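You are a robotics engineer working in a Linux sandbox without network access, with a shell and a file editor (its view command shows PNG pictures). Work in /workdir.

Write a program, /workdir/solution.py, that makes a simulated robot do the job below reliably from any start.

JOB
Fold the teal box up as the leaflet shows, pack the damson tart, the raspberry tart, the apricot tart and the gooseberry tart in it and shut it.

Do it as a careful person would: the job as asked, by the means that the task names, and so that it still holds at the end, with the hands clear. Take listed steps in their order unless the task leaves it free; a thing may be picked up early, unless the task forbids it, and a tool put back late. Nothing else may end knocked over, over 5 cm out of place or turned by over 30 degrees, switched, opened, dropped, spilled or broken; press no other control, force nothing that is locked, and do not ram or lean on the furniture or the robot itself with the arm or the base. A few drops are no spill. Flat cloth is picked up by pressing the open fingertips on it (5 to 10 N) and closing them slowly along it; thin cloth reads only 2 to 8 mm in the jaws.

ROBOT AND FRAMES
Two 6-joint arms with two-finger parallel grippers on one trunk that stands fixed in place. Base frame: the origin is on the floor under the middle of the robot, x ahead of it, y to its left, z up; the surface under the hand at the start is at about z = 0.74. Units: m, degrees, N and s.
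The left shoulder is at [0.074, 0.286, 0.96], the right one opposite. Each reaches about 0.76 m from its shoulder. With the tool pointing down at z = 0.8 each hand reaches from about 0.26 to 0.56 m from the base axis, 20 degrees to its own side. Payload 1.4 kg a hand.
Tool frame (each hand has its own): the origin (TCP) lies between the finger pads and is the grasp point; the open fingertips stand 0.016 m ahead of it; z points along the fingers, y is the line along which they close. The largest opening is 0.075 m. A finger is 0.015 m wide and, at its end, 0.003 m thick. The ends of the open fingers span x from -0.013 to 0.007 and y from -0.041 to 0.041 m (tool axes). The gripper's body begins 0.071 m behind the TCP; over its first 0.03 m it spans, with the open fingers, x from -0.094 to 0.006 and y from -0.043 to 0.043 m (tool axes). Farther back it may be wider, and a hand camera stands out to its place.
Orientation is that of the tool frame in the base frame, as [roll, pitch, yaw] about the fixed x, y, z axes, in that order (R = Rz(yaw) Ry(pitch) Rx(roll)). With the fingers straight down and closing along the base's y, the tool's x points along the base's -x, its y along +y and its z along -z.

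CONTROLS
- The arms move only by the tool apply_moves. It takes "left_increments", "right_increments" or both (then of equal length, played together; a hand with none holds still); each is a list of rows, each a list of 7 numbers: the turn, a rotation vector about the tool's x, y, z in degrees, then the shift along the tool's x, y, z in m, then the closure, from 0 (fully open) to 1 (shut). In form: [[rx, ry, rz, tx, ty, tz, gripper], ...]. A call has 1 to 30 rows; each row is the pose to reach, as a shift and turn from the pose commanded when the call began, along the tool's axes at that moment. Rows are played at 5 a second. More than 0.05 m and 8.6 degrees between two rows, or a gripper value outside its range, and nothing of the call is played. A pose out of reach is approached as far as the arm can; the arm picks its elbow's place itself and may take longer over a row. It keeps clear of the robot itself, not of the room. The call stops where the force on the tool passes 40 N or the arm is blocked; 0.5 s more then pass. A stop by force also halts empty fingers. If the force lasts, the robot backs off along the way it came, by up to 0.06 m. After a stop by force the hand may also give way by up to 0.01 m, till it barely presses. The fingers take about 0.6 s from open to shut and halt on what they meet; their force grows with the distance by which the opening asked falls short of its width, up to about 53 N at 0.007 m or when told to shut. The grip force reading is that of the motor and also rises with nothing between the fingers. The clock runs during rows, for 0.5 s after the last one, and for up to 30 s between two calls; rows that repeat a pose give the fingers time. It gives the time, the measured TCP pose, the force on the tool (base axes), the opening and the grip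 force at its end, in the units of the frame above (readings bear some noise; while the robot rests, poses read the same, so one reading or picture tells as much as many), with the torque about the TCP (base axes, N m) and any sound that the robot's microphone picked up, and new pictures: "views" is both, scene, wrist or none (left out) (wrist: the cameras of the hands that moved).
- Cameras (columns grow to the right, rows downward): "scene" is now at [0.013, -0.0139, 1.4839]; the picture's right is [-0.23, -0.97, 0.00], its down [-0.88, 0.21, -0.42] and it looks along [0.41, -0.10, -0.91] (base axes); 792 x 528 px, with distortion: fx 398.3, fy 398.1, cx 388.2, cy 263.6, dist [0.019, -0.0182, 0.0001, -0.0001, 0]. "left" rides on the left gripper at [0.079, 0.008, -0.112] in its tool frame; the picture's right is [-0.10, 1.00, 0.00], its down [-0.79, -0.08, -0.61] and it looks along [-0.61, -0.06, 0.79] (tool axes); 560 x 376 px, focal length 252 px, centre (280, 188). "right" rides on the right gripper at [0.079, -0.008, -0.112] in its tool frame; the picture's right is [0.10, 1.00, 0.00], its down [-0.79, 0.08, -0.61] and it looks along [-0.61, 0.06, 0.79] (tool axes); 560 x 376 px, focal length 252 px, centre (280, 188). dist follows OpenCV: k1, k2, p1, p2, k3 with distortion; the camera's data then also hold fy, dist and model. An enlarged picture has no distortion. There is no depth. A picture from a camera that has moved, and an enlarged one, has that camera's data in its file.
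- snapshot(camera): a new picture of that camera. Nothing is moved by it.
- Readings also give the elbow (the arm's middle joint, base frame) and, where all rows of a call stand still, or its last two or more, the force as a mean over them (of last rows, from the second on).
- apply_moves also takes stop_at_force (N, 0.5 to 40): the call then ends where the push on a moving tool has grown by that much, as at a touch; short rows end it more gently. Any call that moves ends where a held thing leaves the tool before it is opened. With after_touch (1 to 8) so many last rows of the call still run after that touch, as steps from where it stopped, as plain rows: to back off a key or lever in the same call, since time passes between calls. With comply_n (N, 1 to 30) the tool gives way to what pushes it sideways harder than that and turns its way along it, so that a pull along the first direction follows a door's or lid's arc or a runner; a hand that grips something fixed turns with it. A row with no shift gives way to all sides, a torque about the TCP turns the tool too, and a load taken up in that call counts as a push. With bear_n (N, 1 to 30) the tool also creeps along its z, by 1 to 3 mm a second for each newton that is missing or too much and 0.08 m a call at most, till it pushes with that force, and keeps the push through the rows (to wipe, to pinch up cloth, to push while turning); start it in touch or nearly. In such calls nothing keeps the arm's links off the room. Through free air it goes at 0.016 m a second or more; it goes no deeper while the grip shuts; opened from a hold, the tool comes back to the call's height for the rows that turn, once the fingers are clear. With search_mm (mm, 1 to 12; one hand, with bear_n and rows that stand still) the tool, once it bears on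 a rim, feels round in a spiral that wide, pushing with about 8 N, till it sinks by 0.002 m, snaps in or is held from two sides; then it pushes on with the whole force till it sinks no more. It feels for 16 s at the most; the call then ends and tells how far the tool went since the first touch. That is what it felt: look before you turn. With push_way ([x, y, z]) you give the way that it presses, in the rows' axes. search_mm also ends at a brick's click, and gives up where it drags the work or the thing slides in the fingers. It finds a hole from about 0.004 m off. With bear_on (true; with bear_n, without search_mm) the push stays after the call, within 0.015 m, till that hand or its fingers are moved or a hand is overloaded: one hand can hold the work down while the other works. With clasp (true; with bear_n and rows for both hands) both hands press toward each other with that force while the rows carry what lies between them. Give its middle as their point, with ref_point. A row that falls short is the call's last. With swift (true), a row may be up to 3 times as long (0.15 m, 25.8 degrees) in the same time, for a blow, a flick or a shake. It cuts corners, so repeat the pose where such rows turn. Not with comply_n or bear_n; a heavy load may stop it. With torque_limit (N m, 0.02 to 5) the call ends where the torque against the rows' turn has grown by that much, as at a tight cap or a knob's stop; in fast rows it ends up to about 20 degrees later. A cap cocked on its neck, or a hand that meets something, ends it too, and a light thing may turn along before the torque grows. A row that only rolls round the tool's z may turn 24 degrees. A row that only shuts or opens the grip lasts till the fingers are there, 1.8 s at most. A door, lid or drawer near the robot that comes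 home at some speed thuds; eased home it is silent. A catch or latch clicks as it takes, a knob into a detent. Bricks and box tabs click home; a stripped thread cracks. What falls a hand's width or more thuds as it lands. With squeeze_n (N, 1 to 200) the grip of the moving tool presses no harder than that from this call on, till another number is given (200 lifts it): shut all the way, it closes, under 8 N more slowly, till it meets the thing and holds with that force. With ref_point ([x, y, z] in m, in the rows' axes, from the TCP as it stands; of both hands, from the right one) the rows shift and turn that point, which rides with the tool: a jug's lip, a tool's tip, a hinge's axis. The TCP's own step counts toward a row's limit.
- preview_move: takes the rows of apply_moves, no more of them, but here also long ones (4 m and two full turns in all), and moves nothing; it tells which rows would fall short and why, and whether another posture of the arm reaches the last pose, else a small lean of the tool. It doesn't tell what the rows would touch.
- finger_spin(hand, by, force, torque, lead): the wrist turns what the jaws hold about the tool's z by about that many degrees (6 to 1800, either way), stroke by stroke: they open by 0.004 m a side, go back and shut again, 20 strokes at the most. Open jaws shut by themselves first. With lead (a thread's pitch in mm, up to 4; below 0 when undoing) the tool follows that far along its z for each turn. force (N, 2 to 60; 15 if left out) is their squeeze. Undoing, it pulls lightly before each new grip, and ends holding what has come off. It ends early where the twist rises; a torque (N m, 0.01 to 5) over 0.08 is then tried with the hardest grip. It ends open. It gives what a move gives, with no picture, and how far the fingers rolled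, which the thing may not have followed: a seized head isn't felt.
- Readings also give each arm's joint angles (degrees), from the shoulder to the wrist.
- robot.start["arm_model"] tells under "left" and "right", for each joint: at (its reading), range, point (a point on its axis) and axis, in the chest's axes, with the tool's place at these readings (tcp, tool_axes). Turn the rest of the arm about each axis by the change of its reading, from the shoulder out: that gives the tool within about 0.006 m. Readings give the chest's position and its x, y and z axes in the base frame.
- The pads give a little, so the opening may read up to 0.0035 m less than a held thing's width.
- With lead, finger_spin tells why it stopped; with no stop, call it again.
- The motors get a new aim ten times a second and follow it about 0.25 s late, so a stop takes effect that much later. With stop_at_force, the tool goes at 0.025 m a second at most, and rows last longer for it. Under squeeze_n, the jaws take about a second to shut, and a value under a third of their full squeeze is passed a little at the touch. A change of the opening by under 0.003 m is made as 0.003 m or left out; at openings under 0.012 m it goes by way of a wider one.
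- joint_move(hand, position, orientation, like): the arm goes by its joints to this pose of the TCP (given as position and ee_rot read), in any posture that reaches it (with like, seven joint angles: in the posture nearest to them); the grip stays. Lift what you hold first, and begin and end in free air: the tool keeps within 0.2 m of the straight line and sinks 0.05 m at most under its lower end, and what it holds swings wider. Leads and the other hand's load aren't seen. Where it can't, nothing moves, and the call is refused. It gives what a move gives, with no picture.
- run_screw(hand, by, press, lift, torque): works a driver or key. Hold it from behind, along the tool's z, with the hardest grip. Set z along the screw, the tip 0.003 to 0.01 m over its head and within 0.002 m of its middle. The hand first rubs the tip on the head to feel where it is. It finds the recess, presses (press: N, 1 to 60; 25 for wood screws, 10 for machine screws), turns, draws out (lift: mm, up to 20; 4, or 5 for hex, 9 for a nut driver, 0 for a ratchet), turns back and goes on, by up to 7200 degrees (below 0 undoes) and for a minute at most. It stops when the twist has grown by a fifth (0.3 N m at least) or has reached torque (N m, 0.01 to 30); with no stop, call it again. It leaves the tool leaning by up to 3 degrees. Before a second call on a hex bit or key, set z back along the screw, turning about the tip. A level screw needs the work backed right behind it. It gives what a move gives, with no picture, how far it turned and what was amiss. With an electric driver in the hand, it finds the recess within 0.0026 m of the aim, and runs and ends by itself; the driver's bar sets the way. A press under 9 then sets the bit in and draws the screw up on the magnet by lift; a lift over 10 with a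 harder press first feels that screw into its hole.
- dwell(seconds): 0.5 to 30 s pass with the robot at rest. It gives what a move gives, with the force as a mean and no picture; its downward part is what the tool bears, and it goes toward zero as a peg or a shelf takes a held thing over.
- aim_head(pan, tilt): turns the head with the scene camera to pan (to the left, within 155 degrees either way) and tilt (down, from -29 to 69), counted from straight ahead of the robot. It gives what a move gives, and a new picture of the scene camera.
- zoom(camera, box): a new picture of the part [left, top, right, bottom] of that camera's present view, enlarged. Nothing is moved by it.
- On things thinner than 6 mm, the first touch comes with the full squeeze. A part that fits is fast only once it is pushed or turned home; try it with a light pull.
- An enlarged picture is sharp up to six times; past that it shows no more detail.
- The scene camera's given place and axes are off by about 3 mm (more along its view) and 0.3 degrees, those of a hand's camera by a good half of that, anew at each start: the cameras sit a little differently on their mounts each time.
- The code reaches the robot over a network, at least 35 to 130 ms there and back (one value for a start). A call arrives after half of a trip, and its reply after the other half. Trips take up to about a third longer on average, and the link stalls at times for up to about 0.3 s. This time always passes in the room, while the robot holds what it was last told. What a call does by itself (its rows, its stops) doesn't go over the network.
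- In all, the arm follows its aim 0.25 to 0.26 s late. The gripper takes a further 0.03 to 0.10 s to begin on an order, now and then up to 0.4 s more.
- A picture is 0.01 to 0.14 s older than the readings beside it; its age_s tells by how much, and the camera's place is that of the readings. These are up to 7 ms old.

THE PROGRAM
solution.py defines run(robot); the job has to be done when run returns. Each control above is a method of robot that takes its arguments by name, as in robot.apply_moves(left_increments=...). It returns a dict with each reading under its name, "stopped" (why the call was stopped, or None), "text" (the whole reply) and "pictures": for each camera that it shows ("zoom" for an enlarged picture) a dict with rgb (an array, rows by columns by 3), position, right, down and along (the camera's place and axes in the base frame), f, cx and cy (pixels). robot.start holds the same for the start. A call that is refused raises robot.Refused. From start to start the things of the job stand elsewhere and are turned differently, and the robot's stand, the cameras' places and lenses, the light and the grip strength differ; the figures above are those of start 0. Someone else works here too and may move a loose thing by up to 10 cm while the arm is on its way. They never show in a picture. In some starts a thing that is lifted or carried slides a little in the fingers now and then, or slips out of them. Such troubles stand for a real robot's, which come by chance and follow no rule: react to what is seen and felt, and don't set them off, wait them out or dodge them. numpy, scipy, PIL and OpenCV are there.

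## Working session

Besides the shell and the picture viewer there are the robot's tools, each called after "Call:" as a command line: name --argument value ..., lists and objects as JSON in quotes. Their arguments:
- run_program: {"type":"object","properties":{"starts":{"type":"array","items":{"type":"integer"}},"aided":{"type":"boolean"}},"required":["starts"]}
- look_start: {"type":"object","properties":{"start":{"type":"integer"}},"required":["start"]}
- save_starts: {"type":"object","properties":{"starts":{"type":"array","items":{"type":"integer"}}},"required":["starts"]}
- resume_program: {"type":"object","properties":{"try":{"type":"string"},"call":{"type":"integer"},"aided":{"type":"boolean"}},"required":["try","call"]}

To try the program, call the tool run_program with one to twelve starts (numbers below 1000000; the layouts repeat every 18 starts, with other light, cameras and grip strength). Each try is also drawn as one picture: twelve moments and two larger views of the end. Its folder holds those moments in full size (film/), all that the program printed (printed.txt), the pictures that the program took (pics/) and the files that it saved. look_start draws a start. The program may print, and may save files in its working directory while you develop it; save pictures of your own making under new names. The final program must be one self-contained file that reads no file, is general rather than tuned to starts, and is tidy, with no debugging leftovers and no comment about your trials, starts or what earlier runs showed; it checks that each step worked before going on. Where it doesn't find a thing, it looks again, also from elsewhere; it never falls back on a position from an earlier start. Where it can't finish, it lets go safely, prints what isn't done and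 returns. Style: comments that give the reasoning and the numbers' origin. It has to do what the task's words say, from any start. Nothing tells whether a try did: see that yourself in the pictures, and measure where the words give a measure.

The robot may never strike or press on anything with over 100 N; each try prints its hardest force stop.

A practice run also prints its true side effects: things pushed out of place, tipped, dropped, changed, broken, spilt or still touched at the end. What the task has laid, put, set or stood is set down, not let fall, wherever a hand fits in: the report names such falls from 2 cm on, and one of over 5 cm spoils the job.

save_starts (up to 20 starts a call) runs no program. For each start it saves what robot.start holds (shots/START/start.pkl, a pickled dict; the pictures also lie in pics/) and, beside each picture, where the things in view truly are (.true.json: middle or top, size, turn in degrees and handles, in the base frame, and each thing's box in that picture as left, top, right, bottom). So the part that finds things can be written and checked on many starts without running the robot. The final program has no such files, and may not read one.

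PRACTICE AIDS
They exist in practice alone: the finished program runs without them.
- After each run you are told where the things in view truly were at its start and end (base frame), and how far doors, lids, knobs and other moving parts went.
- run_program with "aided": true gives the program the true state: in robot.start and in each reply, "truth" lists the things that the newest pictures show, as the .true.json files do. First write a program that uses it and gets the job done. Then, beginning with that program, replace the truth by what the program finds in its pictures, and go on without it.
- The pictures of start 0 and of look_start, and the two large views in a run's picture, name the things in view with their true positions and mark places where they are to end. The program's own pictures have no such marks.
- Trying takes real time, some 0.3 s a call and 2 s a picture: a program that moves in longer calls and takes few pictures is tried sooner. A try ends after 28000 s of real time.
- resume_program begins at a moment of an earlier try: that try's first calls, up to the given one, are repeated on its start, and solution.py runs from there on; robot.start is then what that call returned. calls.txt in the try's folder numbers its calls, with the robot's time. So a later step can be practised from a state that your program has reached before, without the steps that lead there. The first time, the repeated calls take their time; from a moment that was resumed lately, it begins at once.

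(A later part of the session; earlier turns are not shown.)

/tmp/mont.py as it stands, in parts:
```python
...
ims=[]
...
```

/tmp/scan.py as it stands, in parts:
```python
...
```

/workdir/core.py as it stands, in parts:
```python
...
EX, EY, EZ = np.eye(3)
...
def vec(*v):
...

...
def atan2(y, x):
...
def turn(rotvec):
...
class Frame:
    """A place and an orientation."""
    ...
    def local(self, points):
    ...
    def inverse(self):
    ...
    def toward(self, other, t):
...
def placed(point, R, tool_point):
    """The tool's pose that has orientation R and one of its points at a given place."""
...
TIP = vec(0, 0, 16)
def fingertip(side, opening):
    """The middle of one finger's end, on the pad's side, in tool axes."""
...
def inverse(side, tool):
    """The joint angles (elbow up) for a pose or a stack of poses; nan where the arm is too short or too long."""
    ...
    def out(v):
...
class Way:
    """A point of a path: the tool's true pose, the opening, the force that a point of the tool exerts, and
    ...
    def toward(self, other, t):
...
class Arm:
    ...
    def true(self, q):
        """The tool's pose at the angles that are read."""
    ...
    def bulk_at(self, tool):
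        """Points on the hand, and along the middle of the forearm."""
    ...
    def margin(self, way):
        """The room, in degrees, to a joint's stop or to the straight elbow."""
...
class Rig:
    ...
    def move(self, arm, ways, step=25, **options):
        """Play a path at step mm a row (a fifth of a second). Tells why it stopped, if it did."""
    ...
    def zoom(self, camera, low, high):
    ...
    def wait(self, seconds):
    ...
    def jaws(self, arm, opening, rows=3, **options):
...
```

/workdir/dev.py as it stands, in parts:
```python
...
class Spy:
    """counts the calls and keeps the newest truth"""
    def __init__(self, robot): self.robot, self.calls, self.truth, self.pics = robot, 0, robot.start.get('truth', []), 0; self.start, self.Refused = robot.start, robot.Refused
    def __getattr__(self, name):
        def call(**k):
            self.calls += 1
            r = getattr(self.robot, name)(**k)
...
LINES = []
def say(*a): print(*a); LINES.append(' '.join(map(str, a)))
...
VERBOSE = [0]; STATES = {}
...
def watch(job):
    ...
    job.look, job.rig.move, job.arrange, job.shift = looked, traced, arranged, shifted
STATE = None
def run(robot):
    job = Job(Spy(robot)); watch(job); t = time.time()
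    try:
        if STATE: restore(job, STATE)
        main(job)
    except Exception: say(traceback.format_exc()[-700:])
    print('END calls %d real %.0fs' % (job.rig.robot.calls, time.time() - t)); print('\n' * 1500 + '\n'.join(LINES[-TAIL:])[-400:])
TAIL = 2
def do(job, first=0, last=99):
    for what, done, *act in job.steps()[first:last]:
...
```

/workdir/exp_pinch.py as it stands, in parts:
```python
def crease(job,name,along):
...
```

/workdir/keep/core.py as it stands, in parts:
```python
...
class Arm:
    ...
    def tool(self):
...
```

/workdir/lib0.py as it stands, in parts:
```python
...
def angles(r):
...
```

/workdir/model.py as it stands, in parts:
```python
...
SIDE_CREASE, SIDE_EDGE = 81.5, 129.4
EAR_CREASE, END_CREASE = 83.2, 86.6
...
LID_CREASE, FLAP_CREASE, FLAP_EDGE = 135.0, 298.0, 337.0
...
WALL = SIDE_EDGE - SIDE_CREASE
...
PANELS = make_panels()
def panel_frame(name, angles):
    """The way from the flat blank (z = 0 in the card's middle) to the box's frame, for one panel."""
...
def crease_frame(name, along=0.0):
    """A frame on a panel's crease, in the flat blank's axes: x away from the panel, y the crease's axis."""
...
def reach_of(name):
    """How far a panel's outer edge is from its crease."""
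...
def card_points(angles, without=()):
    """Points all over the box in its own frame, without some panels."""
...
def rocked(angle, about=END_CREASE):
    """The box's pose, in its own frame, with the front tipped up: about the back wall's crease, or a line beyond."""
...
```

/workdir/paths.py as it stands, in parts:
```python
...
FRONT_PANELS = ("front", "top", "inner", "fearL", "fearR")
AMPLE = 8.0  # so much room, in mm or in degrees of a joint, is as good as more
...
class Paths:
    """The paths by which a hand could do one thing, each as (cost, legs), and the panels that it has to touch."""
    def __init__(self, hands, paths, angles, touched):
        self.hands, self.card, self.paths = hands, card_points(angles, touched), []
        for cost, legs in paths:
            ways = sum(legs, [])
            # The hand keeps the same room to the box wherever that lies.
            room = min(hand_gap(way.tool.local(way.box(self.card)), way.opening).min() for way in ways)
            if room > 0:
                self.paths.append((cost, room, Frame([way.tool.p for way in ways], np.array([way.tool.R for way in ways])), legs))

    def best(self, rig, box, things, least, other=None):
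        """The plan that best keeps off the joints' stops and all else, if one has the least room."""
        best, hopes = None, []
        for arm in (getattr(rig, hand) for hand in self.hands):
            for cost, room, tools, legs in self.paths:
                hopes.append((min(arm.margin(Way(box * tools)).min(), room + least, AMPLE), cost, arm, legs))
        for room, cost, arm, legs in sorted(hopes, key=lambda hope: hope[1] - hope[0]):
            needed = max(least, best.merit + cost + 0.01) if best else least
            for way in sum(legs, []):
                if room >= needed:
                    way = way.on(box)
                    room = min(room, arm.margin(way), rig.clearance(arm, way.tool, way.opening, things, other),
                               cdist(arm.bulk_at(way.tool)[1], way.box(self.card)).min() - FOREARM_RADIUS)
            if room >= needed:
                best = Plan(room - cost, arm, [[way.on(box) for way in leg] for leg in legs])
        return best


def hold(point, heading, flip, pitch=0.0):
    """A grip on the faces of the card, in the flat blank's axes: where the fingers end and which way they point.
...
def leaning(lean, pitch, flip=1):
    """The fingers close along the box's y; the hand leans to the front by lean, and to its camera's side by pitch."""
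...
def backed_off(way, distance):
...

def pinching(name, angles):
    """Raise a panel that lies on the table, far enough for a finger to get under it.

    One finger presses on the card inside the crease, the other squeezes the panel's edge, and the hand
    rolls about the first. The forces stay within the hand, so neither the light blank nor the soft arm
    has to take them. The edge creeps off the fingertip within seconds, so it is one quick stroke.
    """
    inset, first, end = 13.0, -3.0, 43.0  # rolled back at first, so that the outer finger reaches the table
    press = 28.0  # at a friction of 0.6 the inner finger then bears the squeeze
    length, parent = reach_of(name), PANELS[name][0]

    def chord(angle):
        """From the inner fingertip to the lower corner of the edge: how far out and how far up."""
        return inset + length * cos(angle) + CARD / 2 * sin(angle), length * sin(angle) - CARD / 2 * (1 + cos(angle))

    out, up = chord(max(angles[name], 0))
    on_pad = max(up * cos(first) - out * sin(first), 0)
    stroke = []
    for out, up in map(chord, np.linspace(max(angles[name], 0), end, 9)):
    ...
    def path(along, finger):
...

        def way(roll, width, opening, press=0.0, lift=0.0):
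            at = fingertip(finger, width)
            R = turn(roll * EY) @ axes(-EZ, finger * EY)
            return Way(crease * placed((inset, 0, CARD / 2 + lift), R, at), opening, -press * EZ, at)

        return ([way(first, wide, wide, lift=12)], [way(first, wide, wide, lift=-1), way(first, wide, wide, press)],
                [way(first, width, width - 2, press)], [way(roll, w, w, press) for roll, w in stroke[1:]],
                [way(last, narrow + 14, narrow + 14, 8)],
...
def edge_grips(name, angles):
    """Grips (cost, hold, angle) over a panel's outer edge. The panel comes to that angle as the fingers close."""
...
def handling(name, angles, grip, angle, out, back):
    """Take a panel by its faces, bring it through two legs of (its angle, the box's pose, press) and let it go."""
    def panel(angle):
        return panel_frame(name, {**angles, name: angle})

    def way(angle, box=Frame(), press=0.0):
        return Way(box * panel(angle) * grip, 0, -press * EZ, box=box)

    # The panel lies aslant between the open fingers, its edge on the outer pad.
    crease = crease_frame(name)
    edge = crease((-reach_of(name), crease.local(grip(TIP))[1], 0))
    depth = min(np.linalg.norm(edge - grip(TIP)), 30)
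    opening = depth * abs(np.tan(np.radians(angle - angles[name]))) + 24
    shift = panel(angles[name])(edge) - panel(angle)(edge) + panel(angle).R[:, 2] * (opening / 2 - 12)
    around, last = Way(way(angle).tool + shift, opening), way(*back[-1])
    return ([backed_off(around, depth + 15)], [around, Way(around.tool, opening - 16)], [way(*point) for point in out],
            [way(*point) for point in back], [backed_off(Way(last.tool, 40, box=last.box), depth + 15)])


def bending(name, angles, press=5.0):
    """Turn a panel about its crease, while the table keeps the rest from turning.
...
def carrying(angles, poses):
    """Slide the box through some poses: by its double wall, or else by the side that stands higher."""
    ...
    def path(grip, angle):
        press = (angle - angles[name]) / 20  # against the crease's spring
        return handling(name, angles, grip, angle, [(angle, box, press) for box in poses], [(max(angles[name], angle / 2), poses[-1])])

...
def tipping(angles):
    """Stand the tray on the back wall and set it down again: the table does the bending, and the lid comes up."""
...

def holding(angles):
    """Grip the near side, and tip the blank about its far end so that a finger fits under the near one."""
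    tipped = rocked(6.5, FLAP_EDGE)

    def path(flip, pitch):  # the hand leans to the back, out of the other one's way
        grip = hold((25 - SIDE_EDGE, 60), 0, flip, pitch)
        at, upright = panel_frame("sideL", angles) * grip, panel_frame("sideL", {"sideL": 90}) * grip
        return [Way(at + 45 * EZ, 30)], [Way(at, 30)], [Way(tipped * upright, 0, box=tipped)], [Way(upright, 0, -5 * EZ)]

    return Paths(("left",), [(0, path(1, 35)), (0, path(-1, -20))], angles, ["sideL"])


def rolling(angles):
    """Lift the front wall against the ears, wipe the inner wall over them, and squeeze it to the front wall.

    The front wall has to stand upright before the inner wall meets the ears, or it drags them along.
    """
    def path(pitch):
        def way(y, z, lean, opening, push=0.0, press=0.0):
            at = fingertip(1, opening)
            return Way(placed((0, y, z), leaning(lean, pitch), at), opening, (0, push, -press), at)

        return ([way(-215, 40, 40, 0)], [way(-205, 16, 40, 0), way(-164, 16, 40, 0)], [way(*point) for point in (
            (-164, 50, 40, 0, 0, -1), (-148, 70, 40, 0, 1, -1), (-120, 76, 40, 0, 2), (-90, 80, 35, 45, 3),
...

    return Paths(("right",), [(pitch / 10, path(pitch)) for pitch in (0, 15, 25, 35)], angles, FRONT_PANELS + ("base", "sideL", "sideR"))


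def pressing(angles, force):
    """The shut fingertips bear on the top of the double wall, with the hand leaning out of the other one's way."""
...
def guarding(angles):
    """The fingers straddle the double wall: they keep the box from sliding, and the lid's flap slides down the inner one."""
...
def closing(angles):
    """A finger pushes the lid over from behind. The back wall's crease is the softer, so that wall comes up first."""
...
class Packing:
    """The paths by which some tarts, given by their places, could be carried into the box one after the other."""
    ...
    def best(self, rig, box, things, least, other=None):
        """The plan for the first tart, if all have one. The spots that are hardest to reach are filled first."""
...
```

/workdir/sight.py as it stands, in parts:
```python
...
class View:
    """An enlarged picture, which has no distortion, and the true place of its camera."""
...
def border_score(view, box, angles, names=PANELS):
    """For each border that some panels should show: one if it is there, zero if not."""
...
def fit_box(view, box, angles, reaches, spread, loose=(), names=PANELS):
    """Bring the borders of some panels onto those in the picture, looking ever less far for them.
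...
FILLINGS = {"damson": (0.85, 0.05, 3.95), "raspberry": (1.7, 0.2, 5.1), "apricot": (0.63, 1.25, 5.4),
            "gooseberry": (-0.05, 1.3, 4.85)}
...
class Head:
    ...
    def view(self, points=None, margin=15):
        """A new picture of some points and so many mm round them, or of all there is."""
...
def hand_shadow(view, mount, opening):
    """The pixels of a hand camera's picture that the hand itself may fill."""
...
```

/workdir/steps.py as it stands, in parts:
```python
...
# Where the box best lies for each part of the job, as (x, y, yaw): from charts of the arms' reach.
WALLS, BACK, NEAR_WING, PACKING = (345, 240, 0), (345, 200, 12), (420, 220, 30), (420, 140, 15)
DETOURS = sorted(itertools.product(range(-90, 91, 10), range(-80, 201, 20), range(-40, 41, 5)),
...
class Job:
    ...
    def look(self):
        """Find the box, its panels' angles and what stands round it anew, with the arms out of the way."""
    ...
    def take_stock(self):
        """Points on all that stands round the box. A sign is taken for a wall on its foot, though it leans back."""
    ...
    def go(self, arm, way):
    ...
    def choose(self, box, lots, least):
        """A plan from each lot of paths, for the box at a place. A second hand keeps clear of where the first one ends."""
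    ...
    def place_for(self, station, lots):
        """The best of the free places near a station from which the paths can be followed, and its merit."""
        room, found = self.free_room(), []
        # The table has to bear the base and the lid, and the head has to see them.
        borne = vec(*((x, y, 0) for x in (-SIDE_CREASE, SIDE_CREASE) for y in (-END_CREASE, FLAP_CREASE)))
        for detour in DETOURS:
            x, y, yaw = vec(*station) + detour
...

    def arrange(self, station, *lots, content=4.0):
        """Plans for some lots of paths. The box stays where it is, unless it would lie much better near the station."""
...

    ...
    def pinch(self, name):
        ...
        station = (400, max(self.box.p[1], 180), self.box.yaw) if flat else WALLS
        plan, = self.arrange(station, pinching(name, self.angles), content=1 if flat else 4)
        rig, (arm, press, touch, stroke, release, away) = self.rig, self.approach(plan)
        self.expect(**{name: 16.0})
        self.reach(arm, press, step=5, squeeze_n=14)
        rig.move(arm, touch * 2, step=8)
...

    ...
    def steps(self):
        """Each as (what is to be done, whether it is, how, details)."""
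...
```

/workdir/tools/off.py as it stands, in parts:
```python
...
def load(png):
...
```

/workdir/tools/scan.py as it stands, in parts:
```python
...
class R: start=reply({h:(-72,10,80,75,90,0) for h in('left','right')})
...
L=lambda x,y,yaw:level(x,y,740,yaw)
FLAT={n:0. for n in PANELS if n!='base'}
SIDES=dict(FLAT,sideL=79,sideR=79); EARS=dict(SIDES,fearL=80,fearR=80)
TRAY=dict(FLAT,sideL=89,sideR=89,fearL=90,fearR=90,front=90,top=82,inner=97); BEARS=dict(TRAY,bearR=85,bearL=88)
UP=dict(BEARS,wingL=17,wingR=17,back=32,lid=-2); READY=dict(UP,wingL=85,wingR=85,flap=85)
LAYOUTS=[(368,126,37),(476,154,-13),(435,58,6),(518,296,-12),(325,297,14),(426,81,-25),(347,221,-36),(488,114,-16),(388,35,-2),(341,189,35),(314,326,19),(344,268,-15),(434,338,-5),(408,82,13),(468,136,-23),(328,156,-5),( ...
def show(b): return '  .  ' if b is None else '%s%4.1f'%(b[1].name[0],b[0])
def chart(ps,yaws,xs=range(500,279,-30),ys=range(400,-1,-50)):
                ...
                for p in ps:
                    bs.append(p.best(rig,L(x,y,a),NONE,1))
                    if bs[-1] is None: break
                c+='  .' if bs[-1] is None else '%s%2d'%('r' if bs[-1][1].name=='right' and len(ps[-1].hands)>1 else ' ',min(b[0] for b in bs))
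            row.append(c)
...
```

```bash
cd /workdir && python3 - <<'E'
s=open('dev.py').read()
s=s.replace('''robot.start.get('truth', []), 0; self.start, self.Refused = robot.start, robot.Refused
''','''robot.start.get('truth', []), 0; self.start, self.Refused = robot.start, robot.Refused
    def resume(self, calls):
        self.calls = calls; self.start = dict(self.dwell(seconds=.5)); self.start['pictures'] = {h: {'rgb': np.zeros((376, 560, 3))} for h in ('left', 'right')}; return self
''')
s=s.replace('''STATE = None
def run(robot):
    job = Job(Spy(robot)); watch(job); t = time.time()''','''def run(robot):
    job = Job(Spy(robot).resume(CALL) if STATE else Spy(robot)); watch(job); t = time.time()''')
s=s.replace("say(traceback.format_exc()[-700:])","say(traceback.format_exc()[-700:] if sys.exc_info()[0] is not Failed else 'FAILED %s' % sys.exc_info()[1])")
s=s.replace("""print('\\n' * 1500 + '\\n'.join(LINES[-TAIL:])[-400:])""","""print('\\n' * 1500 + '\\n'.join(LINES[-TAIL:])[-300:])""")
s+='''def probe(job, arm, tag=''):
    """the true fingertips, from the hand's camera"""
    job.rig.wait(.5); view = View(job.rig.zoom(arm.name, (0, 0), (560, 376)), arm.tool * arm.mount)
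    view.teal[hand_shadow(view, arm.mount, arm.opening)] = np.nan
    seen = fit_box(view, job.box, job.angles, (12, 8, 5, 3, 2, 1.5, 1.5), vec(30, 30, 15, 4, 4, 4))[0]
    f = lambda box, tool: '%s %s' % tuple(box.local(tool(fingertip(s, arm.opening))) for s in (1, -1))
    print('  probe', tag, 'cam', f(seen, arm.tool), 'read', f(job.box, arm.tool), 'plan', f(job.box, arm.way.tool), 'o%.1f' % arm.opening, 's%.2f' % border_score(view, seen, job.angles).mean())
'''
open('dev.py','w').write(s)
E
cat > tools/build.sh <<'E'
# usage: build.sh [RUN CALL]
cd /workdir && python3 - "$@" <<'P'
import sys,glob,pickle
t='\nSTATE = None\n'
if len(sys.argv)>2:
    S=pickle.load(open(glob.glob('runs/%s*'%sys.argv[1])[0]+'/states.pkl','rb')); t='\nSTATE = %r\nCALL = %s\n'%(S[int(sys.argv[2])],sys.argv[2])
s=''.join(open(f).read() for f in 'core.py model.py sight.py paths.py steps.py dev.py exp.py'.split())+t
open('solution.py','w').write(s); exec(s)
P
E
cat > tools/p.sh <<'E'
# printed text of the newest run (or of runs/$1*)
d=$(ls -d /workdir/runs/${1}*/ | tail -1); sed '/^END calls/q' $d/printed.txt | grep -v '^$' | cut -c1-${2:-190}
E
cat > exp.py <<'E'
def main(job):
    job.look(); rig=job.rig; arm=job.left
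    for y in (0,):
        plan=pinching('sideL',job.angles).best(rig,job.box,job.things,1)
        hover,press,touch,stroke,release,away=plan.legs
        job.go(arm,hover[0]); probe(job,arm,'hover')
        rig.move(arm,press[:1],step=5,squeeze_n=14); probe(job,arm,'-1')
        for t in (.25,.5,1):
            rig.move(arm,[press[0].toward(press[1],t)],step=5); probe(job,arm,'press%.2f F%s'%(t,arm.force.round()))
        rig.move(arm,touch*2,step=8); probe(job,arm,'touch')
        rig.jaws(arm,0,rows=1); probe(job,arm,'shut')
        rig.move(arm,[Way(touch[0].tool,70)],step=8); rig.move(arm,hover)
E
sh tools/build.sh 057 113
```

```text
(no output)
```

Call:
resume_program --try "057_start25" --call 113 --aided true

```text
start 25: the program ran to its end; ended at 228 s after 30 calls; force stops 0; side effects: none; picture: runs/058_start25/film.png
truly, at the start (base frame, m): teal box middle [0.488, 0.114, 0.741], turned -16.0 degrees; damson tart middle [0.429, -0.376, 0.761], turned 12.0 degrees; teal box inside top [0.489, 0.116, 0.743], turned -16.0 degrees; raspberry tart middle [0.511, -0.358, 0.761], turned 35.0 degrees; apricot tart middle [0.41, -0.288, 0.761], turned 58.0 degrees; gooseberry tart middle [0.492, -0.27, 0.761], turned 81.0 degrees; teal box left front ear middle [0.356, 0.035, 0.741], turned to -0.0 degrees (shut 90.0, open 0.0); teal box left side middle [0.387, 0.143, 0.741], turned to 0.0 degrees (shut 90.0, open 0.0); teal box wall top middle [0.45, -0.019, 0.741], turned to -0.0 degrees (shut 90.0, open 0.0); teal box front wall middle [0.458, 0.008, 0.741], turned to -0.0 degrees (shut 90.0, open 0.0); teal box inner wall middle [0.443, -0.045, 0.741], turned to 0.0 degrees (shut 90.0, open 0.0); teal box left back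 ear middle [0.417, 0.249, 0.741], turned to 0.0 degrees (shut 90.0, open 0.0); teal box right front ear middle [0.559, -0.023, 0.741], turned to -0.0 degrees (shut 90.0, open 0.0); teal box back wall middle [0.518, 0.221, 0.741], turned to -0.0 degrees (shut 90.0, open 0.0); teal box right side middle [0.59, 0.085, 0.741], turned to 0.0 degrees (shut 90.0, open 0.0); cooling board middle [0.46, -0.323, 0.746], turned 12.0 degrees
truly, at the end (base frame, m): teal box middle [0.447, 0.156, 0.742], turned -18.0 degrees; damson tart middle [0.429, -0.376, 0.761], turned 12.0 degrees; teal box inside top [0.447, 0.157, 0.743], turned -18.0 degrees; raspberry tart middle [0.511, -0.358, 0.761], turned 35.0 degrees; apricot tart middle [0.41, -0.288, 0.761], turned 58.0 degrees; gooseberry tart middle [0.492, -0.27, 0.761], turned 81.0 degrees; teal box left side middle [0.346, 0.189, 0.742], turned to 0.2 degrees (shut 90.0, open 0.0); teal box left front ear middle [0.311, 0.082, 0.742], turned to 0.0 degrees (shut 90.0, open 0.0); teal box left back ear middle [0.381, 0.293, 0.742], turned to 0.0 degrees (shut 90.0, open 0.0); teal box front wall middle [0.412, 0.051, 0.742], turned to 0.0 degrees (shut 90.0, open 0.0); teal box back wall middle [0.481, 0.261, 0.742], turned to 0.0 degrees (shut 90.0, open 0.0); teal box wall top middle [0.404, 0.024, 0.742], turned to -0.0 degrees (shut 90.0, open 0.0); teal box inner wall middle [0.395, -0.001, 0.742], turned to -0.0 degrees (shut 90.0, open 0.0); teal box right side middle [0.547, 0.123, 0.742], turned to 0.0 degrees (shut 90.0, open 0.0); teal box left lid wing middle [0.424, 0.394, 0.742], turned to 0.0 degrees (shut 90.0, open 0.0); teal box right front ear middle [0.512, 0.016, 0.742], turned to 0.0 degrees (shut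 90.0, open 0.0)
truly, parts that move: teal box left front ear turns from 90 (shut) to 0 (open) degrees: -0 at the start, -0 to -0 on the way, 0 at the end; teal box left side turns from 90 (shut) to 0 (open) degrees: 0 at the start, 0 to 0.2 on the way, 0.2 at the end; teal box wall top turns from 90 (shut) to 0 (open) degrees: -0 at the start, -0 to -0 on the way, -0 at the end; teal box front wall turns from 90 (shut) to 0 (open) degrees: -0 at the start, -0 to -0 on the way, 0 at the end; teal box inner wall turns from 90 (shut) to 0 (open) degrees: 0 at the start, 0 to 0 on the way, -0 at the end; teal box left back ear turns from 90 (shut) to 0 (open) degrees: 0 at the start, 0 to 0 on the way, 0 at the end; teal box right front ear turns from 90 (shut) to 0 (open) degrees: -0 at the start, -0 to -0 on the way, 0 at the end; teal box back wall turns from 90 (shut) to 0 (open) degrees: -0 at the start, -0 to -0 on the way, 0 at the end
    2. ] [-141.5    0.    -1.8] o73.2 s0.99
  probe press0.25 F[-1. -1. 13.] cam [-69.1  -1.    4.8] [-142.3   -0.7    1.7] read [-70.3  -0.8   3. ] [-143.4   -0.8   -0.3] plan [-68.4   0.    2.3] [-141.5    0.    -1.6] o73.2 s0.99
  probe press0.50 F[ 2. -4. 21.] cam [-69.   -1.1   5.8] [-142.    -0.4    3.2] read [-73.7  -1.2   1.1] [-146.6   -0.8   -1.5] plan [-68.5   0.    2.5] [-141.4    0.    -1.3] o73.0 s0.97
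  probe press1.00 F[ 4. -2. 31.] cam [-69.2  -1.9   5.7] [-141.9   -0.9    3.3] read [-78.8  -1.6  -3.9] [-151.4   -0.8   -4.7] plan [-68.6   0.    3. ] [-141.2    0.    -0.8] o72.7 s0.97
  probe touch cam [-69.9  -1.3   4.5] [-128.7   -0.9    2.3] read [-80.1  -0.4  -3.8] [-138.9   -0.2   -4.7] plan [-69.6   0.    2.9] [-128.3    0.    -0.1] o58.8 s0.98
  probe shut cam [-69.8  -1.4   5.2] [-128.1   -1.     3.1] read [-80.3  -0.4  -3.8] [-138.6   -0.1   -4.7] plan [-69.8   0.    2.9] [-128.1    0.    -0.1] o58.3 s0.97
END calls 143 real 33s




























































































































































































































































































































































































































































































































































































































































































































































































































































































































































































































































































































































































































































































































































































































































































































































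#119 t194 s0.97 box 440 156 -18
```

```bash
cd /workdir && sh tools/p.sh "" 230; python3 tools/mont.py 058 zoom 4 400 2
```

```text
#119 t194 s0.97 box 440 156 -18
  probe hover cam [-68.2  -0.8  17.4] [-141.4   -0.9   14.7] read [-68.6  -0.2  15.7] [-141.7   -0.4   12.1] plan [-68.4   0.   15. ] [-141.5    0.    11.2] o73.2 s0.89
  probe -1 cam [-68.8  -0.8   5.3] [-142.    -0.9    2.6] read [-69.1   0.    3.6] [-142.2   -0.2    0.2] plan [-68.4   0.    2. ] [-141.5    0.    -1.8] o73.2 s0.99
  probe press0.25 F[-1. -1. 13.] cam [-69.1  -1.    4.8] [-142.3   -0.7    1.7] read [-70.3  -0.8   3. ] [-143.4   -0.8   -0.3] plan [-68.4   0.    2.3] [-141.5    0.    -1.6] o73.2 s0.99
  probe press0.50 F[ 2. -4. 21.] cam [-69.   -1.1   5.8] [-142.    -0.4    3.2] read [-73.7  -1.2   1.1] [-146.6   -0.8   -1.5] plan [-68.5   0.    2.5] [-141.4    0.    -1.3] o73.0 s0.97
  probe press1.00 F[ 4. -2. 31.] cam [-69.2  -1.9   5.7] [-141.9   -0.9    3.3] read [-78.8  -1.6  -3.9] [-151.4   -0.8   -4.7] plan [-68.6   0.    3. ] [-141.2    0.    -0.8] o72.7 s0.97
  probe touch cam [-69.9  -1.3   4.5] [-128.7   -0.9    2.3] read [-80.1  -0.4  -3.8] [-138.9   -0.2   -4.7] plan [-69.6   0.    2.9] [-128.3    0.    -0.1] o58.8 s0.98
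  probe shut cam [-69.8  -1.4   5.2] [-128.1   -1.     3.1] read [-80.3  -0.4  -3.8] [-138.6   -0.1   -4.7] plan [-69.8   0.    2.9] [-128.1    0.    -0.1] o58.3 s0.97
END calls 143 real 33s
```

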